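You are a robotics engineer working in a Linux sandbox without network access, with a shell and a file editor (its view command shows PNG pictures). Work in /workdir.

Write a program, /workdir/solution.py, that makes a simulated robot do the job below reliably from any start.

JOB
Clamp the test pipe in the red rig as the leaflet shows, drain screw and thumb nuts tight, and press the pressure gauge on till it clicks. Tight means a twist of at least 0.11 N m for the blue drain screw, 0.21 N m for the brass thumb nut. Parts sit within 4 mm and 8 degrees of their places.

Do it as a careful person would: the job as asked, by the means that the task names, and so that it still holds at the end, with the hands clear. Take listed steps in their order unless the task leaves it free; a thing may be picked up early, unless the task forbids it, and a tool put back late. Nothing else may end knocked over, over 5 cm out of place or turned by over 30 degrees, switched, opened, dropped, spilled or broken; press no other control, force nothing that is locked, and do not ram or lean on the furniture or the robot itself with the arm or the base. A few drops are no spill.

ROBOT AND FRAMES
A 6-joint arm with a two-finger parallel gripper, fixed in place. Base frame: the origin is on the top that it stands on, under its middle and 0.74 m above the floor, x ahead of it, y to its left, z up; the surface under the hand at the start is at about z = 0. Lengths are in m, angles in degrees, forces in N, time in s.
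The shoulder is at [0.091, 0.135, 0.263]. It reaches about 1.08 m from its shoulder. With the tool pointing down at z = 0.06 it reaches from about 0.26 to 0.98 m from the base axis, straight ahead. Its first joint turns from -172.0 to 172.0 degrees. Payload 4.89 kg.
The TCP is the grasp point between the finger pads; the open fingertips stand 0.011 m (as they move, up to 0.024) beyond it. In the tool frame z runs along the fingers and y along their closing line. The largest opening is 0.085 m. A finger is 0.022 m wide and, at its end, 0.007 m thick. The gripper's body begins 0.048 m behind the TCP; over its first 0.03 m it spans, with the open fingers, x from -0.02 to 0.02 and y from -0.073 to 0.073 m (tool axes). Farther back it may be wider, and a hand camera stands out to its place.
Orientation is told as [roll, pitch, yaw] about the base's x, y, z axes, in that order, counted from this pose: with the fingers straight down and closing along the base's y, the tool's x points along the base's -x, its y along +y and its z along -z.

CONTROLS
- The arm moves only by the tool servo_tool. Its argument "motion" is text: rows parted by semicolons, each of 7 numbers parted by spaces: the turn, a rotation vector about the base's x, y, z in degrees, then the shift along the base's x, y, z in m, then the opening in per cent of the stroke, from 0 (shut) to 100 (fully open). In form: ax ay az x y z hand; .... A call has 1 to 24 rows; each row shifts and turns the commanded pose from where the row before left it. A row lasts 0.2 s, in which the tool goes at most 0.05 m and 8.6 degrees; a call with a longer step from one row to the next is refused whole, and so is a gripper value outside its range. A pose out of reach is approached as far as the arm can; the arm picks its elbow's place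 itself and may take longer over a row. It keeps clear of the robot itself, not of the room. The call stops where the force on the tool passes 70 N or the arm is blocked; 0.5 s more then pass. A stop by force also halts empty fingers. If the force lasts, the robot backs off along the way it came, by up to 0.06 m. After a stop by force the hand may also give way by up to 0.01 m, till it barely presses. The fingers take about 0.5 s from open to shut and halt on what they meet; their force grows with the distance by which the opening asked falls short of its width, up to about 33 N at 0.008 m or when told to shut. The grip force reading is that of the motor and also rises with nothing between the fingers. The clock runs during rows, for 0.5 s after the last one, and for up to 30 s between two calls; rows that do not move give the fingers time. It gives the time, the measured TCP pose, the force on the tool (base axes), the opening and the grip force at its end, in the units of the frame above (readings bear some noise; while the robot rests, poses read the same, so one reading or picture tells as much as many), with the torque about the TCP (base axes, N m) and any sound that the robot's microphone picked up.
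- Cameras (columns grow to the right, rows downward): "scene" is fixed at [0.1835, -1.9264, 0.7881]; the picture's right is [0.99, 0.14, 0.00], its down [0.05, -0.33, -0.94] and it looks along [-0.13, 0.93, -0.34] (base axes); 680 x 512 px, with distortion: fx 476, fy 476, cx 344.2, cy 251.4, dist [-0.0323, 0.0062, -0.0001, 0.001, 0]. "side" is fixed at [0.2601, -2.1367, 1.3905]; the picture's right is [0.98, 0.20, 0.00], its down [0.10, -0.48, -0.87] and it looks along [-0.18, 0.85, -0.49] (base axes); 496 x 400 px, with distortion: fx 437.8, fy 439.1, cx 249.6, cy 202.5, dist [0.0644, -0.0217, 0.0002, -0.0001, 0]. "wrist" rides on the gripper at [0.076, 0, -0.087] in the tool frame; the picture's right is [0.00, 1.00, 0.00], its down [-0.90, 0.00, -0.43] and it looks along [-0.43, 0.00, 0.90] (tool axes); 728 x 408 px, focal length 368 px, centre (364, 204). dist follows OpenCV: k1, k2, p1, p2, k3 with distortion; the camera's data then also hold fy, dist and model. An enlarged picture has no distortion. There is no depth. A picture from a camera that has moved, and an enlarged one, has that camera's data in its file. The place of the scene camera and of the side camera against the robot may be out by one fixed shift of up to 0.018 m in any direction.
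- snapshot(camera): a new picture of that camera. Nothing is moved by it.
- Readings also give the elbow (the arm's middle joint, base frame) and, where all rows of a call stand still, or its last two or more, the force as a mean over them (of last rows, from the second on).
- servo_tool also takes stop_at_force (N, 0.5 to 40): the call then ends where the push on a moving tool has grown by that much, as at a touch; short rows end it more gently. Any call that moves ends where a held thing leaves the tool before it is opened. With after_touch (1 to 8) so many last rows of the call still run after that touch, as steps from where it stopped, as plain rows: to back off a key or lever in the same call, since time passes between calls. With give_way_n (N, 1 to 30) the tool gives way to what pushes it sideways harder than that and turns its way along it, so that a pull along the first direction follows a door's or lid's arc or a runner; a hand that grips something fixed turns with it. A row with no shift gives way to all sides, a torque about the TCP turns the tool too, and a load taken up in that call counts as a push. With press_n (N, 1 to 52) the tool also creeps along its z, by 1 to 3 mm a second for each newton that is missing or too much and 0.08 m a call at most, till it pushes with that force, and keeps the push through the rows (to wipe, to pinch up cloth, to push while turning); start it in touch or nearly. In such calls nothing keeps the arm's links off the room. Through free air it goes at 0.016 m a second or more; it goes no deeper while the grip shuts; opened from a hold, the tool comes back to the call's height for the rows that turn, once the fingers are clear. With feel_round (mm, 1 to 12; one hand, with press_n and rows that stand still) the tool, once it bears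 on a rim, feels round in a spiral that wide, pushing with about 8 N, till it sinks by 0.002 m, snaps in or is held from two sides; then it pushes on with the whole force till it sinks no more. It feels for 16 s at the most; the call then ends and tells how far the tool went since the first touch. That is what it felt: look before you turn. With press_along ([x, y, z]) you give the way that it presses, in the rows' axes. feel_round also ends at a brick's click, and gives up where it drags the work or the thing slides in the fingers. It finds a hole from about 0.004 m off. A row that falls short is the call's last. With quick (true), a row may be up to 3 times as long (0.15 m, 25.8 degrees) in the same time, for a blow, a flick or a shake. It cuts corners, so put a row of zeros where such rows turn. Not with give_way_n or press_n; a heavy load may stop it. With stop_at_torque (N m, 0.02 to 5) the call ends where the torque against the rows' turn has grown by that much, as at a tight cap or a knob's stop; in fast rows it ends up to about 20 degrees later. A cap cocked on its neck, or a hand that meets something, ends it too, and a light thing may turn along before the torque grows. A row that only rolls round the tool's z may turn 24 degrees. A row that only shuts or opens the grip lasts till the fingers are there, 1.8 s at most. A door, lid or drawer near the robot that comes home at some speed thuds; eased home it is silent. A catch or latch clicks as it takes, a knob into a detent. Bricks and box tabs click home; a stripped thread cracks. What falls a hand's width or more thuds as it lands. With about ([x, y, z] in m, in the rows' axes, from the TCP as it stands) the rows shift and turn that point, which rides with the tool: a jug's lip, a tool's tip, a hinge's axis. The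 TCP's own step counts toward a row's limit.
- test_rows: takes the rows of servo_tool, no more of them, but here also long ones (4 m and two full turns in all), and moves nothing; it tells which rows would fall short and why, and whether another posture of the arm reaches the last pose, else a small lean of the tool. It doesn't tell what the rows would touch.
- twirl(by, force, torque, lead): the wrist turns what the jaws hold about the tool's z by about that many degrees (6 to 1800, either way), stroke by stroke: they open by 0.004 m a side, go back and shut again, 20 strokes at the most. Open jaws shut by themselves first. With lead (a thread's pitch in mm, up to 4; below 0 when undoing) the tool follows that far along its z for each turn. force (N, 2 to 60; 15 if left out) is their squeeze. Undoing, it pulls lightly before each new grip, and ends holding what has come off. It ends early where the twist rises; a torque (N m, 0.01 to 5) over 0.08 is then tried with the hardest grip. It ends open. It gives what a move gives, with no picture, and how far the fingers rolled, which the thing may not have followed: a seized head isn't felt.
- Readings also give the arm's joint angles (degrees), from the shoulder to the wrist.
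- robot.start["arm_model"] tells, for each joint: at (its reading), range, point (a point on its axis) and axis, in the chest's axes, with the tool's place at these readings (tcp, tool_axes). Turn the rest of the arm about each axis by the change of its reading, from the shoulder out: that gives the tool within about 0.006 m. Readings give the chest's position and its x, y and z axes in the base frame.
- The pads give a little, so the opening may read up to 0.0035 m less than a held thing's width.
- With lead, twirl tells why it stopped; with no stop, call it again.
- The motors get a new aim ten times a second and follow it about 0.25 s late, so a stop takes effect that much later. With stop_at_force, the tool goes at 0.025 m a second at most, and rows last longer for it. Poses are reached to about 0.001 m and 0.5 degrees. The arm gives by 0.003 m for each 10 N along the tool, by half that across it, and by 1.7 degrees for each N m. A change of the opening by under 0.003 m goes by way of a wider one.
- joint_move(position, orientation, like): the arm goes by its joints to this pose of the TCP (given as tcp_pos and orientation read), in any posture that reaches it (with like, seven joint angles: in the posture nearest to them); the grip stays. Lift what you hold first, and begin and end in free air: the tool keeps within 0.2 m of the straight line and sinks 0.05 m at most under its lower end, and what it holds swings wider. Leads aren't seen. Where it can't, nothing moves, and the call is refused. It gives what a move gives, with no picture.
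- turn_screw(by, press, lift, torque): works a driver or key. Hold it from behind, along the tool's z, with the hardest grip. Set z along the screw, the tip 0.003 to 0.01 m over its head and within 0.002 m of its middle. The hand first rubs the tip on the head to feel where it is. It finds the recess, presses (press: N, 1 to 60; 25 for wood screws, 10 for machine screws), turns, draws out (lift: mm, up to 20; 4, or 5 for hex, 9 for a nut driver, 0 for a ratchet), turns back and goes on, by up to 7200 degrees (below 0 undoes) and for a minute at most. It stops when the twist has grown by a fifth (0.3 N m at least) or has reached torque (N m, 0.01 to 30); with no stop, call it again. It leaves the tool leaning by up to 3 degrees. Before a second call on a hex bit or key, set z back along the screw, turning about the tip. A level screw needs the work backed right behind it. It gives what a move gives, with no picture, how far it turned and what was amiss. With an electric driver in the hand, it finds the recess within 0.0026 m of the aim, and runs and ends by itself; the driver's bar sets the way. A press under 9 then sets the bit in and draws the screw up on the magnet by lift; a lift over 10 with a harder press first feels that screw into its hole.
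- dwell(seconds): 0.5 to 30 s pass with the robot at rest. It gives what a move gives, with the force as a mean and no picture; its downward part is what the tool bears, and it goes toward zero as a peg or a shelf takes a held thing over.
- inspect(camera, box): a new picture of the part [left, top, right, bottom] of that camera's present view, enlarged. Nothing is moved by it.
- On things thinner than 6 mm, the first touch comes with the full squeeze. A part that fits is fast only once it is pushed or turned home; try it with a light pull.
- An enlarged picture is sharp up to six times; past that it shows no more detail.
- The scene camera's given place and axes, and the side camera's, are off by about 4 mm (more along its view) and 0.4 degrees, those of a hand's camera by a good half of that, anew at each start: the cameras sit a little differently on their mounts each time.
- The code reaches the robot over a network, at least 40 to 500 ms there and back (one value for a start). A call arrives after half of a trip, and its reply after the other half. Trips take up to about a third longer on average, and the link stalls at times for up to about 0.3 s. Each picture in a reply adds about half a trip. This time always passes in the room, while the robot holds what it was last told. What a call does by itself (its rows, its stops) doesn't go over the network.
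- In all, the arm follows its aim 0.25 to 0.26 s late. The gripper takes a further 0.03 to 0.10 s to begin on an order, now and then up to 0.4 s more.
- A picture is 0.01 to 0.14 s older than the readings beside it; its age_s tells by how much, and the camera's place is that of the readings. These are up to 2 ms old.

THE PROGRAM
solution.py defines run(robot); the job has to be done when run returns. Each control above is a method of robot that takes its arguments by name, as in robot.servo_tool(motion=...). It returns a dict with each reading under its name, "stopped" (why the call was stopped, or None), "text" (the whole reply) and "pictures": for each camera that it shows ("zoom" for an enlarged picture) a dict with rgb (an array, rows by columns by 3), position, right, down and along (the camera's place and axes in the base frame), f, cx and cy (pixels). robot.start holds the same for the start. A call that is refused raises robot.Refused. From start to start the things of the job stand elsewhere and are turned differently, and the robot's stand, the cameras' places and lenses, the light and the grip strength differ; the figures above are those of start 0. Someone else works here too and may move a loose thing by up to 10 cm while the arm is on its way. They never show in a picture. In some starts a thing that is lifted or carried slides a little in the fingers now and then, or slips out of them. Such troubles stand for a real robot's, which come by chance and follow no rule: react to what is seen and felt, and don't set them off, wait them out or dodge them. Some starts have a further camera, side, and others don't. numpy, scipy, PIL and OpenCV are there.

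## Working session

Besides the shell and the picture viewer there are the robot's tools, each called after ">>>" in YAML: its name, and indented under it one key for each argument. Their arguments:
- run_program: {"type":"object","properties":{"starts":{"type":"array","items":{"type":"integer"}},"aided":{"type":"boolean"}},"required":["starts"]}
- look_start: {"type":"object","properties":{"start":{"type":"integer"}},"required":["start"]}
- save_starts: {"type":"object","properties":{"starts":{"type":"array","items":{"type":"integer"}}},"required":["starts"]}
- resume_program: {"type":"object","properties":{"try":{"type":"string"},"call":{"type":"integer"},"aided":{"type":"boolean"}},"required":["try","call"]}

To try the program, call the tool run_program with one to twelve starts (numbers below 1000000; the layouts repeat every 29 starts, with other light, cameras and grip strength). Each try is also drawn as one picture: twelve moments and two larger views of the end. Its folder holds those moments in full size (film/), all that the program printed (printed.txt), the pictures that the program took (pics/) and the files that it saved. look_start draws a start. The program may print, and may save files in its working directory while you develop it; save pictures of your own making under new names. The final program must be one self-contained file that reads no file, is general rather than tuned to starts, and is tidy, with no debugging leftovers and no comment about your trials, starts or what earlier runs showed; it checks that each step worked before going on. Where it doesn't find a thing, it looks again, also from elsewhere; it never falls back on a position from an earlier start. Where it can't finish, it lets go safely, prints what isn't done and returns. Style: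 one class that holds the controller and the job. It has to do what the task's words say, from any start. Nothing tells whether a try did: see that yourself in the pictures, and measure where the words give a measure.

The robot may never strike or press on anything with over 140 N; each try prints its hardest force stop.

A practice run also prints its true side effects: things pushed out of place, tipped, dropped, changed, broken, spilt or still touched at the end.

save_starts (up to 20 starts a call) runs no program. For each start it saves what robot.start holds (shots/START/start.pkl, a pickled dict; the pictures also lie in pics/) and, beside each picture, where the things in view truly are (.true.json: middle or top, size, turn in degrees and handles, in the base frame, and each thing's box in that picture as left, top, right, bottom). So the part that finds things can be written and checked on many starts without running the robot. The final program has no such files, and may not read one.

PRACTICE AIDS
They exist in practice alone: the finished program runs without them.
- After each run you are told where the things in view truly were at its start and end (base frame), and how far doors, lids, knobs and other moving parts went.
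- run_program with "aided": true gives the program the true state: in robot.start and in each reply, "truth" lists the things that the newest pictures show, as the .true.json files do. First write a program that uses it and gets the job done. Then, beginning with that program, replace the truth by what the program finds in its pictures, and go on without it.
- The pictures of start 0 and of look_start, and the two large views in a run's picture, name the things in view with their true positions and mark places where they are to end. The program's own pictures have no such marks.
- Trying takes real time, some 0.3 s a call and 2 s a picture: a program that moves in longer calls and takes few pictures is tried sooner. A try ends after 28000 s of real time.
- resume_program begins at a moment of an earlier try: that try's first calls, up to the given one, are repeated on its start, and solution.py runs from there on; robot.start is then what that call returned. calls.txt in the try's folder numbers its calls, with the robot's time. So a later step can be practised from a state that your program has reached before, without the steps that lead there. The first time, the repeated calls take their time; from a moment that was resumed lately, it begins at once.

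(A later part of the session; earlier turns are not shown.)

```bash
cd /workdir; cat src/f_job.py
```

```text
# ---------------------------------------------------------------- the job

STILL = np.zeros(6)
PLAY = 0.014


class LeakTestJob:
    """Drives the arm through the leaflet. A step that goes amiss raises RuntimeError."""

    def __init__(self, robot):
        self.robot = robot
        self.opening, self.mount = STROKE, np.eye(4)
        self.rig, self.held, self.latched = None, None, False
        self.fixed, self.loose, self.last_seen = [], [], {}
        self.bare = np.zeros(MAP.shape[:2], bool)
        self.heights = {}
        self.read(robot.start)

    # ------------------------------------------------------------ moving

    def read(self, reply):
        self.reply, self.width = reply, reply["grip_width"]
        self.tool = frame(reply["tcp_pos"],
                          Rotation.from_euler("xyz", reply["orientation"], degrees=True).as_matrix() @ DOWN)
        heard = " ".join(re.findall(r"heard: (.*)", reply["text"]))
        for sound in re.findall(r"snap|click|pop", heard):
            self.latched = sound != "pop"

    def motion(self, rows):
        """Rows as text; those of six numbers keep the present opening."""
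        rows = [[*r[:6], min(100, (r[6] if len(r) > 6 else self.opening) / STROKE * 100)] for r in rows]
        return ";".join(" ".join(f"{value:.6f}" for value in r) for r in rows)

    def send(self, rows, **options):
        """Run the rows and tell whether they came to their end."""
        try:
            self.read(self.robot.servo_tool(motion=self.motion(rows), **options))
        except self.robot.Refused as refusal:
            raise RuntimeError(f"a move was refused: {refusal}") from refusal
        if self.held and self.width < self.held.hold.width - 0.006:
            kind, self.held = self.held.kind, None
            self.last_seen[kind] = self.tool[:3, 3]
            raise RuntimeError(f"the {kind} has left the fingers")
        return not self.reply["stopped"] and "out of reach" not in self.reply["text"]

    def follow(self, poses, **options):
        for first in range(0, len(poses), 24):
            path = [self.tool, *poses[first:first + 24]]
            if not self.send([row(a, b) for a, b in zip(path, path[1:])], **options):
                return False
        return True

    def path(self, *goals, stride=0.042):
        return [pose for a, b in zip((self.tool, *goals), goals) for pose in between(a, b, stride)]

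    def move(self, *goals, stride=0.042, **options):
        return self.follow(self.path(*goals, stride=stride), **options)

    def rise(self, height, **options):
        return self.move(shifted(self.tool, Z * height), **options)

    def set_fingers(self, opening):
        self.opening = opening
        self.send([STILL])

    def reaches(self, *goals):
        """Whether the arm can go through these poses without meeting itself or a joint's end."""
        poses = self.path(*goals)
        poses = [self.tool, *poses[::-int(np.ceil(len(poses) / 24))][::-1]]
        try:
            rows = [row(a, b) for a, b in zip(poses, poses[1:])]
            return "would fall short" not in self.robot.test_rows(motion=self.motion(rows))
        except self.robot.Refused:
            return False

    def travel(self, goal, *later):
        """Go up, across at the lowest height that has room, and down to the goal.

        Tells whether there is such a way, and one on to the later poses.
        """
        def climb(pose):
            count = 2 + int((height - pose[2, 3]) / 0.03)
            return [lifted(pose, z) for z in np.linspace(pose[2, 3], height, count)[1:]]

        for height in np.arange(max(self.tool[2, 3], goal[2, 3]), 0.5, 0.02):
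            up, down = climb(self.tool), climb(goal)[::-1] + [goal]
            if all(map(self.can_pass, between(up[-1], down[0]))) and self.reaches(*up, *down, *later):
                if not self.move(*up, up[-1], down[0], *down):
                    raise RuntimeError("the arm was stopped on its way")
                return True
        return False

    # ------------------------------------------------------------ room for the arm

    def chart(self, target=None):
        """Map all but the target. Where no picture has shown bare table, a holder may stand."""
        things = [(ROBOT_FOOT, np.eye(4)), *self.fixed]
        things += [(PARTS[part.kind], part.pose) for part in self.loose if part is not target]
        known = heights_of(things)
        unknown = ~self.bare & (known == 0)
        if target:
            own = heights_of([(PARTS[target.kind], target.pose)])
            unknown &= cv2.dilate(own, disc(0.002)) == 0
        unknown = cv2.morphologyEx(unknown.astype(np.uint8), cv2.MORPH_OPEN, disc(0.004))
        crowded = np.maximum(known, unknown * np.float32(CLUTTER))
        self.heights = {margin: cv2.dilate(crowded, disc(margin)) for margin in (0.002, 0.005, 0.01, 0.02)}
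        self.heights[0] = cv2.dilate(known, disc(0.002))

    def headroom(self, points, margin):
        return (points[:, 2] - lookup(self.heights[margin], cells(points))).min()

    def arm_fits(self, tool):
        arm = arm_points(tool)
        return arm is not None and self.headroom(arm, 0.02) > 0.005

    def can_pass(self, tool):
        """Whether the arm, with what it holds, clears all that is known and any loose part."""
        points = hand_points(round(max(self.width, self.opening), 3))
        if self.held:
            points = np.vstack([points, carry(np.linalg.inv(self.held.hold.pose),
                                              PARTS[self.held.kind].edges[:, :3])])
        points = carry(tool, points)
        return (self.arm_fits(tool) and points[:, 2].min() > TALLEST_LOOSE
                and self.headroom(points, 0.02) > 0.015)

    def crowding(self, tool, width):
        """The cost of gripping or letting go in that pose; infinite where it can't be done."""
        points = carry(tool, np.vstack([hand_points(width), hand_points(min(width + PLAY, STROKE))]))
        if self.headroom(points, 0) <= 0 or not (self.arm_fits(tool) and self.arm_fits(shifted(tool, 0.1 * Z))):
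            return np.inf
        for margin, cost in ((0.02, 0), (0.01, 0.3), (0.005, 1), (0.002, 3)):
            if self.headroom(points, margin) > 0:
                return cost
        return 12 + 2 * (points[:, 2] < lookup(self.heights[0.002], cells(points))).sum() ** 0.5

    def best_seat(self, seats, hold, roll=0.0):
        """Of these poses for a part held so, the roomiest, with the last joint near that roll."""
        costs = [self.crowding(seat @ hold.pose, hold.width) + abs(roll_of(seat @ hold.pose) - roll) / 100
                 for seat in seats]
        return seats[np.argmin(costs)] if min(costs) < np.inf else None

    # ------------------------------------------------------------ looking

    def look(self):
        picture = self.robot.snapshot(camera="wrist")["pictures"]["wrist"]
        return make_view(picture, self.tool, self.width, self.mount)

    def note_bare_table(self, views):
        for view in views:
            near = np.linalg.norm(MAP - view.pose[:3, 3], axis=2) < 0.65
            self.bare[near] |= shows_table([view], MAP[near])

    def look_at(self, spot, ways, distance):
        """A view of the spot along the first of these directions that the arm allows, or None."""
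        self.opening = STROKE
        self.chart()
        for way in ways:
            poses = [camera_at(spot - distance * way, way, yaw) for yaw in range(5, 360, 15)]
            poses = [pose for pose in poses if self.can_pass(pose)]
            if poses and self.travel(min(poses, key=lambda pose: abs(roll_of(pose)))):
                view = self.look()
                self.note_bare_table([view])
                return view
        return None

    def look_over(self, spots, distance, slant=0):
        """Views of these spots on the table, at that slant or as near to it as may be."""
        views = []
        for spot in spots:
            out = unit((spot - HUB) * (1, 1, 0))
            ways = [unit(np.tan(np.radians(slant + more)) * out - Z) for more in (0, 15, -15, 30, -30, 45)]
            views.append(self.look_at(spot * (1, 1, 0), ways, distance))
        return [view for view in views if view]

    def locate_rig(self):
        """A view of the rig from above, and the rig's pose in it."""
        guesses = [plate[:3, 3] for picture in self.robot.start["pictures"].values()
                   for plate in red_plates(make_view(picture))]
        guesses += [turn(Z, yaw) @ X * 0.6 for yaw in (-35, 0, 35, -70, 70, -105, 105)]
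        for _ in range(14):
            spot = guesses.pop(0) * (1, 1, 0)
            pose = camera_at(spot + 0.48 * Z, -Z, np.degrees(np.arctan2(*(HUB - spot)[1::-1])))
            if arm_points(pose) is not None and self.move(pose):
                view = self.look()
                rig = find_rig(view)
                if rig is not None:
                    return view, frame((*rig[:2, 3], 0), turn(Z, heading(rig)))
                guesses[:0] = [plate[:3, 3] for plate in red_plates(view) if gap(plate, frame(spot)) > 0.05]
            if not guesses:
                break
        raise RuntimeError("the red rig is not to be found")

    def survey(self):
        """Find the rig, learn from it how the camera sits, then find the leaflet and the parts."""
        self.rise(max(0.0, 0.37 - self.tool[2, 3]))
        view, rig = self.locate_rig()
        views = [view]
        for roll in (-135, -45, 45, 135):
            self.move(tool_at(carry(rig, (0, -0.02, 0.25)), -Z, roll))
            views.append(self.look())
        self.rig = fit(views, RIG, rig, (0.02, 0.02, 0.0001, 0.01, 0.01, 5),
                       (0.008, 0.006, 0.004, 0.003, 0.002, 0.0015, 0.001, 0.001), mount=self.mount)
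        if np.median([support(view, RIG, self.rig) for view in views]) < 0.6:
            raise RuntimeError("the rig's edges don't agree between the pictures")
        self.note_bare_table(views)
        self.fixed = [(RIG, self.rig), (LEAFLET, find_leaflet(views, self.rig))]
        views += self.look_over(carry(self.rig, [(x, y, 0) for x, y in
                                                 ((-0.28, 0.1), (-0.28, -0.1), (0.28, -0.1), (0.28, 0.1))]), 0.46)
        self.fixed[1] = (LEAFLET, find_leaflet(views, self.rig))
        for kind in PARTS:
            self.remember(views, kind, fallen=False)
        for tall in ("pipe", "gauge"):
            self.find(tall)

    def remember(self, views, kind, fallen):
        """Note the parts of that kind that the views show."""
        for part in parts_in(views, kind, self.fixed, fallen)[:sum(step.kind == kind for step in STEPS)]:
            self.loose = [old for old in self.loose if old.kind != kind or not same_place(kind, old.pose, part.pose)]
            self.loose.append(part)

    def forget(self, part):
        self.loose = [other for other in self.loose if other is not part]
        self.last_seen[part.kind] = part.pose[:3, 3]

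    def look_round(self, kind, spot, views=()):
        """Look for parts of that kind, however they lie, from two sides of a spot."""
        views = [*views, *self.look_over([spot], 0.33, -12), *self.look_over([spot], 0.33, 20)]
        self.remember(views, kind, fallen=True)

    def find(self, kind):
        """The likeliest known part of that kind; if none is known, the table is searched."""
        near = self.last_seen.get(kind, self.rig[:3, 3])
        spots = carry(self.rig, [(x, y, 0) for x in (-0.5, -0.25, 0, 0.25, 0.5) for y in (-0.3, -0.1, 0.12)])
        for spot in [near, *sorted(spots, key=lambda spot: np.linalg.norm(spot - near)), near, None]:
            known = [part for part in self.loose if part.kind == kind]
            if known:
                return max(known, key=lambda part: part.score)
            if spot is not None:
                self.look_round(kind, spot)
        raise RuntimeError(f"no {kind} is to be found")

    def confirm(self, part):
        """Fit the part anew with a picture from close by; tell whether it is still there."""
        view = self.look()
        self.note_bare_table([view])
        best = max((weigh([*part.views, view], part.kind, pose, self.fixed) for pose in part.poses),
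                   key=lambda find: find.score)
        pose = fit([view], PARTS[part.kind], best.pose, (0.01, 0.01, 0.0002, 0.1, 0.1, 10), (0.003, 0.002, 0.001))
        if likeness(view, part.kind, pose) < 0.3:
            self.forget(part)
            self.look_round(part.kind, part.pose[:3, 3], [view])
            return False
        part.pose, part.poses, part.views = pose, [pose], best.views
        return True

    def face_gauge(self, part):
        """Look at the gauge's flat faces and turn its pose so that the dial is at its front."""
        marks = {-1: 0.02, 1: 0.02}
        for side in marks:
            ways = [unit(turn(Z, swing) @ part.pose[:3, 1] * -side - Z * steep)
                    for steep in (1, 1.5) for swing in (0, -25, 25, -45, 45)]
            view = self.look_at(carry(part.pose, DIAL * Z), ways, 0.26)
            if view:
                pose = fit_lying(view, "gauge", part.pose)
                if support(view, PARTS["gauge"], pose) > 0.4:
                    marks[side] = dial_marks(view, pose, side)
                    part.views = [*part.views, view]
        if marks[1] > marks[-1]:
            part.pose = part.pose @ frame(axes=turn(Z, 180))
        part.faced = abs(marks[1] - marks[-1]) > 0.01
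        if part.faced:
            part.poses = [part.pose]

    # ------------------------------------------------------------ taking a part

    def choose_hold(self, part, seats, roll, blocked):
        """The best way to grip the part, with the seat that it can go to held so, or None."""
        self.chart(part)
        options = []
        for hold in holds(part.kind, part.pose):
            tool = part.pose @ hold.pose
            failures = sum(gap(old, tool) < 0.01 and np.linalg.norm(row(old, tool)[:3]) < 25 for old in blocked)
            hold.cost = (self.crowding(tool, hold.width) + hold.lean / 6 + hold.offset * 40 + 6 * failures
                         + 4 * (hold.width != GRIPS[part.kind][0][0]) + abs(roll_of(tool) - roll_of(self.tool)) / 400)
            hold.seat = None
            options += [hold] * int(hold.cost < np.inf)
        if not options:
            raise RuntimeError(f"the hand has no room to grip the {part.kind}")
        options = sorted(options, key=lambda hold: hold.cost)[:40]
        for hold in takewhile(lambda hold: hold.cost < options[0].cost + 6, options):
            if (hold.lean < 25 and hold.offset < 0.03 and hold.width == GRIPS[part.kind][0][0]
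                    and (part.kind != "gauge" or part.faced)):
                hold.seat = self.best_seat(seats, hold, roll)
                if hold.seat is not None:
                    return hold
        return options[0]

    def hover(self, goal):
        """Bring the open hand over a grip's pose; tell whether the arm gets there and down."""
< truncated lines 302-343 >
... self.held.kind == "bar" else 1.5, 0.5)
        fits = []
        for slide in (0, 0.003, 0.0055, 0.008, 0.0105):
            pose = shifted(np.linalg.inv(hold.pose), -slide * self.tool[2, :3])
            pose = fit([view], model, pose, slack, (0.003, 0.002, 0.001, 0.001))
            fits.append((support(view, model, pose) - 0.07 * (slide > 0), pose))
        score, pose = max(fits, key=lambda entry: entry[0])
        if score > 0.45:
            hold.pose = np.linalg.inv(pose)

    def resting_places(self):
        """Poses for the held part on bare patches of the table, as upright as the hand can set it."""
        kind, hold = self.held.kind, self.held.hold
        room = CELL * cv2.distanceTransform((self.heights[0.002] == 0).astype(np.uint8), cv2.DIST_L2, 3)
        spots = MAP[::10, ::10].reshape(-1, 3).astype(float)
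        worth = (np.minimum(lookup(room, cells(spots)), 0.11)
                 - 0.03 * np.linalg.norm(spots - self.tool[:3, 3], axis=1)
                 - np.maximum(abs(np.linalg.norm(spots - HUB * (1, 1, 0), axis=1) - 0.58) - 0.16, 0))
        hinge = unit(np.cross(hold.pose[:3, 2], -Z) + 1e-3 * hold.pose[:3, 1])
        for tilt in [*range(0, RIGHTS_ITSELF.get(kind, 0) + 1, 5), *FALLEN[kind]]:
            rest = resting(PARTS[kind], turn(hinge, tilt))
            dip = -carry(rest @ hold.pose, hand_points(hold.width))[:, 2].min()
            rest = shifted(rest, Z * np.clip(dip + 0.001, 0, 0.003))
            for spot in spots[np.argsort(-worth)[:24:3]] if dip < 0.002 else ():
                seat = self.best_seat([frame(spot, turn(Z, yaw)) @ rest for yaw in ALL_ROUND], hold)
                if seat is not None:
                    yield seat

    def set_aside(self):
        """Put the held part down where it can be gripped from above."""
        part = self.held
        self.chart()
        for seat in self.resting_places():
            if self.travel(shifted(seat @ part.hold.pose, Z * (TALLEST_LOOSE + 0.01)), seat @ part.hold.pose):
                break
        else:
            raise RuntimeError(f"there is no room to put the {part.kind} down")
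        self.measure_hold()
        self.move(shifted(seat @ part.hold.pose, 0.015 * Z))
        self.move(shifted(seat @ part.hold.pose, -0.006 * Z), stride=0.002, stop_at_force=3)
        self.let_go()
        if angle(seat[:3, 2], Z) < 1:
            part.pose, part.poses, part.views, part.score = seat, [seat], [], 1
            self.loose.append(part)
        else:
            self.look_round(part.kind, seat[:3, 3])

    def fetch(self, kind, seats, roll):
        """Take a part of that kind in a grip that can bring it to one of these seats."""
        blocked = []
        for _ in range(14):
            part = self.find(kind)
            if kind == "gauge" and upright(part.pose) and not part.faced:
                self.face_gauge(part)
            goal = part.pose @ self.choose_hold(part, seats, roll, blocked).pose
            if not self.hover(goal):
                blocked.append(goal)
                continue
            if not self.confirm(part):
                continue
            hold = self.choose_hold(part, seats, roll, blocked)
            goal = part.pose @ hold.pose
            lined_up = np.linalg.norm(row(self.tool, goal)[:3]) < 25 or self.hover(goal)
            if not (lined_up and self.pick_up(part, hold)):
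                blocked.append(goal)
            elif hold.seat is None:
                self.set_aside()
            else:
                return
        raise RuntimeError(f"the {kind} could not be gripped")

    # ------------------------------------------------------------ fitting a part

    def underside(self):
        """The height of the held part."""
        return (self.tool @ np.linalg.inv(self.held.hold.pose))[2, 3]

    def feed(self, step):
        """Line the held part up over its seat, let it slide in and tell whether it is down."""
        def at(height):
            return shifted(hold.seat @ hold.pose, Z * (height - hold.seat[2, 3]))

        def down():
            return self.latched or self.underside() < step.stop + 0.0025

        hold, push = self.held.hold, 4 if step.kind == "washer" else 8
        if not self.travel(at(step.entry + 0.022)):
            raise RuntimeError(f"there is no way to bring the {step.kind} to the rig")
        self.measure_hold()
        self.move(at(step.entry + 0.008))
        self.latched = False
        self.move(at(step.stop - 0.003), stride=0.003, stop_at_force=push)
        if not down():
            self.send([STILL] * 12, press_n=6, give_way_n=2, press_along=[0, 0, -1])
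        if not down() and step.kind != "screw" and self.underside() > step.entry - 0.003:
            self.send([STILL] * 12, press_n=8, feel_round=3, press_along=[0, 0, -1])
        if not down() and self.underside() < step.entry - 0.003:
            self.rise(step.stop - 0.003 - self.underside(), stride=0.003, stop_at_force=push)
        return down()

    def back_off(self, step, trouble):
        self.send([STILL] * 4, give_way_n=1)
        self.rise(step.entry + 0.022 - self.underside(), stride=0.01)
        raise RuntimeError(f"the {step.kind} {trouble}")

    def press_on(self, step):
        """Press the gauge down till it clicks."""
        for force in (10, 15, 20, 28):
            if self.latched:
                return
            self.send([STILL] * 10, press_n=force, give_way_n=2, press_along=[0, 0, -1])
        if not self.latched:
            self.back_off(step, "doesn't click on")

    def sits(self, step, seat):
        """The part's pose, if a picture from here or from elsewhere shows it at its seat."""
        model = PARTS[step.kind]
        for side in (None, 0, 120, 240):
            view = self.look() if side is None else self.look_at(
                seat[:3, 3], [unit(turn(Z, side + swing) @ self.rig[:3, 1] - 2 * Z) for swing in (0, -30, 30)], 0.24)
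            if view:
                pose = fit([view], model, seat, (0.001, 0.001, 0.001, 1, 1, 3), (0.003, 0.002, 0.001), self.fixed)
                if support(view, model, pose, self.fixed) > 0.45 and np.linalg.norm(row(seat, pose)[3:]) < 0.0035:
                    return pose
        return None

    def fit_part(self, step):
        """Bring a part to its place; a threaded one is started and turned part of the way."""
        place = carry(self.rig, step.place)
        if step.kind in RESTS_ON:
            place[:2] = next(pose for model, pose in self.fixed if model is PARTS[RESTS_ON[step.kind]])[:2, 3]
        self.chart()
        if self.held and self.held.hold.seat is None:
            self.set_aside()
        if not self.held:
            self.fetch(step.kind, [frame(place, self.rig[:3, :3] @ turn(Z, yaw)) for yaw in step.yaws],
                       self.turning_range(step)[0] if step.kind in TWISTS else 0)
            self.chart()
        part, seat = self.held, self.held.hold.seat
        down = self.feed(step)
        if step.kind in TWISTS:
            self.start_thread(step)
            self.run_down(step, FREE_TURNS * 360)
            self.let_go()
            self.fixed.append((PARTS[step.kind], shifted(seat, 0.004 * Z)))
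            return
        if step.kind == "gauge":
            self.press_on(step)
        elif not down:
            self.back_off(step, "doesn't slide in")
        self.let_go()
        pose = self.sits(step, seat)
        if pose is None or (step.kind == "gauge" and not self.latched):
            part.pose, part.poses, part.views = seat, [seat], []
            self.loose.append(part)
            raise RuntimeError(f"the {step.kind} doesn't sit right")
        self.fixed.append((PARTS[step.kind], pose))

    # ------------------------------------------------------------ threads

    def turning_pose(self, step, roll):
        """The tool's pose over a threaded part that is home."""
        width, middle, depth, *_ = GRIPS[step.kind][0]
        return tool_at(carry(self.rig, step.place + Z * (middle - depth + fingertip(width))), -Z, roll)

    def turning_range(self, step):
        """The longest range of rolls in which the hand can turn a threaded part."""
        def free(roll):
            return self.crowding(self.turning_pose(step, roll), GRIPS[step.kind][0][0]) <= 1

        rolls = max((list(run) for ok, run in groupby(range(-165, 166, 5), free) if ok), key=len, default=[0])
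        if rolls[-1] - rolls[0] < 60:
            raise RuntimeError(f"the hand has no room to turn the {step.kind}")
        return rolls[0], rolls[-1]

    def roll_rows(self, degrees, pace, lead=0.0):
        """Rows that turn the tool clockwise about its own axis."""
        count, way = max(1, int(np.ceil(abs(degrees) / pace))), self.tool[:3, 2]
        return [np.concatenate([way * degrees, way * lead * degrees / 360]) / count] * count

    def regrip(self, step, roll, squeeze):
        """Open, roll back and grip a threaded part anew, centred on its axis."""
        width, goal = GRIPS[step.kind][0][0], self.turning_pose(step, roll)
        self.held, self.opening = None, width + 0.012
        if angle(self.tool[:3, 2], -Z) > 3 or np.linalg.norm(goal[:3, 3] - self.tool[:3, 3]) > 0.012:
            self.send([STILL])
            near = self.turning_pose(step, np.clip(roll_of(self.tool), *self.turning_range(step)))
            if not (self.travel(shifted(near, 0.025 * Z)) and self.move(near, stride=0.005, stop_at_force=8)):
                raise RuntimeError(f"the fingers don't get round the {step.kind}")
        back = roll - roll_of(self.tool)
        centring = row(self.tool @ frame(axes=turn(Z, back)), goal)
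        rows = [[*r, self.opening] for r in [STILL, *self.roll_rows(back, 23), centring, STILL]]
        self.opening = width - squeeze
        self.send(rows + [STILL])
        if abs(self.width - width) > 0.004:
            self.let_go()
            raise RuntimeError(f"the {step.kind} is not between the fingers")

    def is_fast(self):
        """Whether the gripped part stands a light pull."""
        self.rise(0.0005)
        return not self.rise(0.006, stride=0.001, stop_at_force=5)

    def start_thread(self, step):
        """Turn the gripped part about its own axis, pressing lightly, till the thread holds it."""
        low, high = self.turning_range(step)
        axis, width = frame(carry(self.rig, step.place)), GRIPS[step.kind][0][0]
        for _ in range(4):
            poses = [axis @ frame(axes=turn(Z, -roll)) @ np.linalg.inv(axis) @ self.tool
                     for roll in np.arange(7, min(high - roll_of(self.tool), 168), 7)]
            self.follow(list(takewhile(lambda pose: self.crowding(pose, width) <= 3, poses)),
                        press_n=4, press_along=[0, 0, -1])
            on_top = self.held and self.underside() > step.stop + 0.0025
            if self.is_fast():
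                return
            if on_top:
                self.back_off(step, "doesn't enter its thread")
            self.rise(-0.009, stride=0.002, stop_at_force=4)
            self.regrip(step, low, 0.02)
        raise RuntimeError(f"the thread doesn't take the {step.kind}")

    def run_down(self, step, degrees):
        """Turn a part so far in a light grip; tell whether it met resistance on the way."""
        low, high = self.turning_range(step)
        count = int(np.ceil(degrees / (high - low)))
        for _ in range(count):
            self.regrip(step, low, 0.005)
            self.send(self.roll_rows(degrees / count, 23, PITCH), stop_at_torque=0.1)
            if "torque" in (self.reply["stopped"] or ""):
                return True
        return False

    def twist(self, step):
        """Turn a part on in a hard grip; the torque that it then stands, or 0 if it turns freely."""
        low, high = self.turning_range(step)
        self.regrip(step, low, 0.02)
        if self.send(self.roll_rows(min(high - low - 40, 96), 4, PITCH), stop_at_torque=TWISTS[step.kind]):
            return 0.0
        for _ in range(12):
            self.send(self.roll_rows(3, 1.5))
            torque = self.reply["wrist_torque"][2]
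            if torque > TWISTS[step.kind]:
                self.read(self.robot.dwell(seconds=0.5))
                torque = (torque + self.reply["wrist_torque"][2]) / 2
                if torque > TWISTS[step.kind]:
                    break
        return torque

    def tighten(self, steps):
        """Bring threaded parts home by turns, so that the bar stays level, and twist them tight."""
        kind = steps[0].kind
        self.fixed = [thing for thing in self.fixed if thing[0] is not PARTS[kind]]
        self.chart()
        snug = [False] * len(steps)
        for _ in range(8):
            snug = [done or self.run_down(step, 320) for step, done in zip(steps, snug)]
        torques = []
        for step in steps * 10:
            torques.append(self.twist(step))
            if len(torques) > len(steps) and min(torques[-len(steps) - 1:]) > TWISTS[kind]:
                break
        else:
            raise RuntimeError(f"the {kind} doesn't get tight")
        self.let_go()
        seats = [frame(carry(self.rig, step.place)) for step in steps]
        if any(self.sits(step, seat) is None for step, seat in zip(steps, seats)):
            raise RuntimeError(f"the {kind} is not all the way down")
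        self.fixed += [(PARTS[kind], seat) for seat in seats]
        print(f"{kind}: tight at", " and ".join(f"{torque:.2f}" for torque in torques[-len(steps):]), "N m")

    # ------------------------------------------------------------ the whole job

    def insist(self, action, *arguments, tries=5):
        for tries_left in reversed(range(tries)):
            try:
                return action(*arguments)
            except RuntimeError as trouble:
                if not tries_left:
                    raise
                print(f"Trying again, as {trouble}.")

    def stand_down(self):
        """Put down what the hand still holds and lift the open hand clear."""
        if self.held:
            self.set_aside()
        self.set_fingers(min(self.width + PLAY, STROKE))
        self.move(lifted(self.tool, max(self.tool[2, 3], 0.33)))

    def run(self):
        todo = [list(steps) for _, steps in groupby(STEPS, lambda step: step.kind)]
        try:
            self.insist(self.survey, tries=2)
            while todo:
                for step in todo[0]:
                    self.insist(self.fit_part, step)
                if todo[0][0].kind in TWISTS:
                    self.insist(self.tighten, todo[0], tries=3)
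                todo.pop(0)
            print("The pipe is clamped and the gauge is on.")
        except RuntimeError as trouble:
            print(f"Stopped, as {trouble}. Not done: {', '.join(steps[0].kind for steps in todo)}.")
        try:
            self.insist(self.stand_down, tries=2)
        except RuntimeError as trouble:
            print(f"The hand is not clear, as {trouble}.")


def run(robot):
    LeakTestJob(robot).run()
```

```bash
cd /workdir; sed -n 298,346p src/f_job.py; cat src/z_dev.py; cat dev/brief.sh dev/show.sh dev/build.sh dev/lib.py
```

```text
        return options[0]

    def hover(self, goal):
        """Bring the open hand over a grip's pose; tell whether the arm gets there and down."""
        self.opening = STROKE
        return self.travel(shifted(goal, Z * max(0.125 - goal[2, 3], 0.07)), goal)

    def pick_up(self, part, hold):
        """Come down round the part, grip and lift it; tell whether that worked."""
        goal = part.pose @ hold.pose
        self.opening = min(hold.width + PLAY, STROKE)
        self.move(shifted(goal, Z * (self.tool[2, 3] - goal[2, 3])))
        touched = not self.move(goal, stride=0.005, stop_at_force=5)
        above = self.tool[2, 3] - goal[2, 3]
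        if touched and above > 0.002:
            self.rise(0.09)
            return False
        if touched or above < -0.001:
            self.rise(max(-above, 0.002 * touched))
        self.set_fingers(0)
        if abs(self.width - hold.width) > 0.004:
            self.set_fingers(min(hold.width + PLAY, STROKE))
            self.rise(0.09)
            return False
        miss = (goal[:3, 3] - self.tool[:3, 3]) @ self.tool[:3, :3]
        hold.pose = hold.pose @ frame(-miss * (1, 0, 1))
        self.forget(part)
        self.held, part.hold = part, hold
        if not self.rise(0.012, stride=0.005, stop_at_force=15):
            self.loose.append(part)
            self.let_go()
            return False
        return True

    def let_go(self):
        self.held = None
        self.set_fingers(min(self.width + PLAY, STROKE))
        self.rise(0.07)
        self.set_fingers(STROKE)

    def measure_hold(self):
        """Fit the held part in the tool's axes: it may sit askew or have slid down."""
        view, model, hold = self.look(), PARTS[self.held.kind], self.held.hold
        view.pose, view.tool = np.linalg.inv(self.tool) @ view.pose, np.eye(4)
        view.screens = [(fingers(self.width), view.tool)]
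        slack = (0.0012, 0.0003, 0.0012, 0.5, 5 if self.held.kind == "bar" else 1.5, 0.5)
        fits = []
        for slide in (0, 0.003, 0.0055, 0.008, 0.0105):
            pose = shifted(np.linalg.inv(hold.pose), -slide * self.tool[2, :3])


# ================================================================ development hooks
import pickle, time, traceback, re
np.set_printoptions(precision=4, suppress=True, linewidth=200)
LOG = open("log.txt", "w"); REC = []; T0 = time.process_time()
def dlog(*a): print(*a, file=LOG, flush=True)
def mm(v): return "(" + " ".join("%.1f" % (1e3 * x) for x in v) + ")"
NAMES = {'blue drain screw':'screw','black seal':'seal','test pipe':'pipe','orange plug':'plug','clamp bar':'bar','black washer':'washer','brass thumb nut':'nut','pressure gauge':'gauge','leaflet':'leaflet'}
def tell(x):
    if isinstance(x, np.ndarray): return mm(x[:3, 3]) + "y%.0f t%.1f" % (heading(x), angle(x[:3, 2], Z)) if x.shape == (4, 4) else mm(x) if x.shape == (3,) else "arr"
    if isinstance(x, SimpleNamespace): return "{" + " ".join(k + "=" + tell(v) for k, v in vars(x).items() if k in ("kind", "pose", "score", "lean", "cost", "offset", "faced", "width") and not hasattr(x, "image")) + "}"
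    if isinstance(x, float): return "%.3f" % x
    if isinstance(x, (list, dict, range)): return "[%d]" % len(x)
    return str(x)
class Spy:
    def __init__(s, robot): s.r = robot; s.n = 0; s.start = robot.start; s.Refused = robot.Refused; s.truth = None; s.job = None
    def __getattr__(s, name):
        def call(**k):
            s.n += 1
            try: d = getattr(s.r, name)(**k)
            except Exception as e: dlog("    #%d REFUSED" % s.n, name, e, k); raise
            opts = {a: b for a, b in k.items() if a != "motion"}
            if name in ("snapshot", "inspect"): s.truth = d.get("truth"); s.pic = list(d["pictures"].values())[0]
            elif name == "test_rows":
                if "would fall short" in d or s.n < 12: dlog("    #%d test" % s.n, d["text"][:300].replace("\n", " "))
            else:
                extra = [l[:260] for l in d["text"].split("\n") if l and not re.match(r"(t|tcp_pos|orientation|force|mean force|wrist_torque|grip_width|gripper_force|joint angles|elbow|chest \w+|stops so far|truth|joints allow[^:]*):", l)]
                h = s.job.held if s.job else None; u = ""
                if h: u = "u%.1f" % (1e3 * (frame(d["tcp_pos"], Rotation.from_euler("xyz", d["orientation"], degrees=True).as_matrix() @ DOWN) @ np.linalg.inv(h.hold.pose))[2, 3])
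                dlog("    #%d t%.0f %s%s" % (s.n, d["t"], name[:5], k["motion"].count(";") + 1 if "motion" in k else ""), opts or "", mm(d["tcp_pos"]), u, "o", d["orientation"], "j", d["joint angles"][-1], "F", d.get("mean force", d["force"]), "T", d["wrist_torque"], "w%.1f g%.0f" % (1e3 * d["grip_width"], d["gripper_force"]), *extra)
            return d
        return call
DEPTH = [0]
def traced(name):
    plain = getattr(LeakTestJob, name)
    def hooked(self, *a, **k):
        dlog("." * DEPTH[0] + name, *map(tell, a)); DEPTH[0] += 1
        try: out = plain(self, *a, **k)
        except Exception as e: dlog("." * DEPTH[0] + "!!", name, repr(e)); raise
        finally: DEPTH[0] -= 1
        more = ""
        if name in ("confirm", "face_gauge"): more = tell(a[0])
        if name == "measure_hold": more = "in tool %s tilt %.1f was %s" % (mm(np.linalg.inv(self.held.hold.pose)[:3, 3]), np.degrees(np.arcsin(self.held.hold.pose[2, 0])), mm(np.linalg.inv(REC[-1]["held"][1])[:3, 3])) + " base " + tell(self.tool @ np.linalg.inv(self.held.hold.pose))
        if name == "choose_hold": more = "direct" if out.seat is not None else "aside"
        if name == "sits" and out is None: more = "NONE"
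        if name == "survey": more = "\n".join("      " + tell(p) for p in self.loose)
        if name == "look_round": more = " ".join(tell(p) + str([round(angle(q[:3, 2], Z)) for q in p.poses]) for p in self.loose if p.kind == a[0])
        if name == "survey": more += "\n rig " + tell(self.rig) + " leaflet " + tell(self.fixed[1][1]) + " mount " + mm(self.mount[:3, 3])
        if name in ("confirm", "measure_hold", "sits", "look_round") and self.robot.truth:
            kind = self.held.kind if name == "measure_hold" else a[0] if name == "look_round" else a[0].kind
            more += " TRUE " + str([(mm(np.array(t["centre"]) - [0, 0, t["size"][2] / 2 * (t["tilt"] < 30)]), t["yaw"], t["tilt"]) for t in self.robot.truth if NAMES.get(t["name"]) == kind])
        if out is not None or more: dlog("." * DEPTH[0] + "=>", name, tell(out), more, "cpu%.0f" % (time.process_time() - T0))
        return out
    setattr(LeakTestJob, name, hooked)
for _n in "survey look_round back_off confirm face_gauge choose_hold pick_up measure_hold set_aside fetch feed start_thread run_down is_fast tighten press_on sits fit_part twist let_go".split():
    if hasattr(LeakTestJob, _n): traced(_n)
_look = LeakTestJob.look
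def _looked(self, *a, **k):
    view = _look(self, *a, **k); P = self.robot.pic; import sys
    REC.append(dict(tag=sys._getframe(1).f_code.co_name, pic=dict(P, rgb=cv2.imencode(".png", P["rgb"])[1]), tool=self.tool, w=self.width, truth=self.robot.truth, call=self.robot.n,
                    held=self.held and (self.held.kind, self.held.hold.pose.copy()), nfixed=len(self.fixed), loose=[(p.kind, p.pose.copy()) for p in self.loose], kind=getattr(self, "dev_kind", None)))
    dlog("    #%d look %d %s" % (self.robot.n, len(REC) - 1, REC[-1]["tag"])); return view
LeakTestJob.look = _looked
def run(robot):
    spy = Spy(robot); job = spy.job = LeakTestJob(spy)
    try: (drop_test if MODE == "drop" else LeakTestJob.run)(job)
    except Exception: print(traceback.format_exc())
    names = {id(m): k for k, m in dict(PARTS, rig=RIG, leaflet=LEAFLET).items()}
    pickle.dump(dict(rec=REC, mount=job.mount, rig=job.rig, fixed=[(names.get(id(m)), p) for m, p in job.fixed], truth=robot.start.get("truth")), open("rec.pkl", "wb"))
    print("calls", spy.n, "pictures", len(REC), "t", job.reply["t"], "cpu %.0f" % (time.process_time() - T0))

MODE = "drop"
RNG = np.random.default_rng()
def let_fall(self):
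    kind = self.held.kind; dlog("DROP", kind)
    self.rise(0.09)
    to = unit((self.rig[:3, 3] - self.tool[:3, 3]) * (1, 1, 0))
    tip = RNG.uniform(5, 40) if kind not in ("seal", "nut") else RNG.uniform(25, 60)
    for _ in range(30):
        goal = frame(self.tool[:3, 3] + Z * RNG.uniform(0, 0.07) + to * RNG.uniform(-0.02, 0.03), turn(turn(Z, RNG.uniform(0, 360)) @ X, tip) @ self.tool[:3, :3])
        if self.can_pass(goal): self.move(goal); break
    self.held = None; self.opening = min(self.width + 0.02, STROKE)
    self.send([np.r_[0, 0, 0, to * 0.015]] * 2); self.last_seen[kind] = self.tool[:3, 3]
def drop_test(self):
    self.survey()
    for kind in RNG.permutation(["screw", "seal", "pipe", "plug", "nut", "gauge"]):
        kind = self.dev_kind = str(kind); step = [s for s in STEPS if s.kind == kind][0]
        seats = [frame(carry(self.rig, step.place), self.rig[:3, :3] @ turn(Z, yaw)) for yaw in step.yaws]
        dlog("CASE", kind)
        try:
            others = sorted([p for p in self.loose if p.kind == kind], key=lambda p: -p.score)
            self.fetch(kind, seats, 0); let_fall(self)
            keep = [p for p in self.loose if p.kind == kind]; self.loose = [p for p in self.loose if p.kind != kind]
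            self.look_round(kind, self.last_seen[kind])
            for p in self.loose:
                if any(p.kind == kind and gap(p.pose, q.pose) < 0.01 for q in keep): p.score = 0.01
            self.fetch(kind, seats, 0); dlog("RECOVERED", kind); self.set_aside()
        except RuntimeError as e:
            dlog("FAILED", kind, e); print("FAILED", kind, e)
            self.held = None; self.set_fingers(STROKE); self.rise(0.05)
#!/bin/sh
/workdir/dev/show.sh "$1" | grep -E "^(CASE|DROP|RECOV|FAILED)|!!|=> (confirm|look_round|choose_hold|pick_up|measure_hold|face_gauge)|left the|test |heard" | sed -e 's/^\.*=> //' -e 's/ cpu[0-9]*//' -e 's/\.[0-9]\([ )]\)/\1/g' -e 's/ offset=0\(.000\)\?//' -e 's/choose_hold {([^)]*)y[-0-9]* t[.0-9]*/hold/' -e 's/servo.*heard/heard/' | cut -c1-${2:-170}
#!/bin/sh
sed -e "s/joints allow a turn about the tool's z of: \[[^]]*\]//" -e "s/: the force on the tool changed.*/ FORCE/" -e "s/: the torque grew.*/ TORQUE/" -e "s/'press_along': \[0, 0, -1\]//" -e "s/ score=[0-9.]* faced=[A-Za-z]*//" -e "s/[',]//g" -e "s/  */ /g" -e "s/kind=//" -e "s/pose=//g" "$1"
#!/bin/sh
cd /workdir
if [ "$1" = final ]; then cat src/[a-f]_*.py > solution.py; else cat src/[a-z]_*.py > solution.py; fi
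python3 -m py_compile solution.py && wc -l solution.py
import sys,glob,time; sys.path.insert(0,'/workdir/dev')
from data import *
for f in sorted(glob.glob('/workdir/src/[a-f]_*.py')): exec(compile(open(f).read(),f,'exec'))
np.set_printoptions(precision=4,suppress=True,linewidth=170)
def draw(view,things,img=None,k=1):
    im=view.image.clip(0,255).astype('u1') if img is None else img
    im=cv2.resize(im,None,fx=k,fy=k,interpolation=cv2.INTER_CUBIC) if k!=1 else im.copy()
    for m,p in things:
        L=outlines(view,m,p)
        for u,r in zip(project(view,L.points),L.rim|L.mouth):
            cv2.circle(im,tuple(np.rint((u+0.5)*k-0.5).astype(int)),0 if k==1 else 1,(255,0,255) if r else (0,255,255),-1)
    return im
def views_of(log,mount=np.eye(4)): return [make_view(L['pic'],frame(L['p'],L['R']),L['w'],mount) for L in log]
KIND={'blue drain screw':'screw','black seal':'seal','test pipe':'pipe','orange plug':'plug','clamp bar':'bar','black washer':'washer','brass thumb nut':'nut','pressure gauge':'gauge','leaflet':'leaflet'}
def true_pose(t):
    return frame((*t['centre'][:2],t['centre'][2]-t['size'][2]/2 if t['foot_top_z'][0]>0.001 or t['tilt']>1 else 0),turn(Z,t['yaw']))
def yaw_of(p): return np.degrees(np.arctan2(p[1,0],p[0,0]))
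MODELS=dict(PARTS,rig=RIG,leaflet=LEAFLET)
def record(run):
    D=pickle.load(open(f'/workdir/runs/{run}/rec.pkl','rb'))
    for r in D['rec']:
        r['pic']['rgb']=cv2.imdecode(r['pic']['rgb'],1); r['view']=make_view(r['pic'],r['tool'],r['w'],D['mount'])
    D['things']=[(MODELS[k],p) for k,p in D['fixed']]
    return D
def job_at(D,i):
    r=D['rec'][i]; job=LeakTestJob(SimpleNamespace(start=pickle.load(open('/workdir/shots/0/start.pkl','rb'))))
    job.tool=r['tool']; job.rig=D['rig']; job.mount=D['mount']; job.fixed=D['things'][:max(2,r['nfixed'])]
    job.loose=[SimpleNamespace(kind=k,pose=p,faced=True,score=1,views=[]) for k,p in r['loose']]
    job.note_bare_table([q['view'] for q in D['rec'][:i+1] if q['tag'] not in('measure_hold','sits')]); return job
def mapimg(H,c,half=0.25):
    u,v=np.rint(cells(np.array(c))).astype(int); n=int(half/CELL)
    return cv2.applyColorMap((np.sqrt(H[max(0,v-n):v+n,max(0,u-n):u+n].clip(0,0.3)/0.3)*255).astype('u1'),cv2.COLORMAP_TURBO)[::-1,:,::-1]
```

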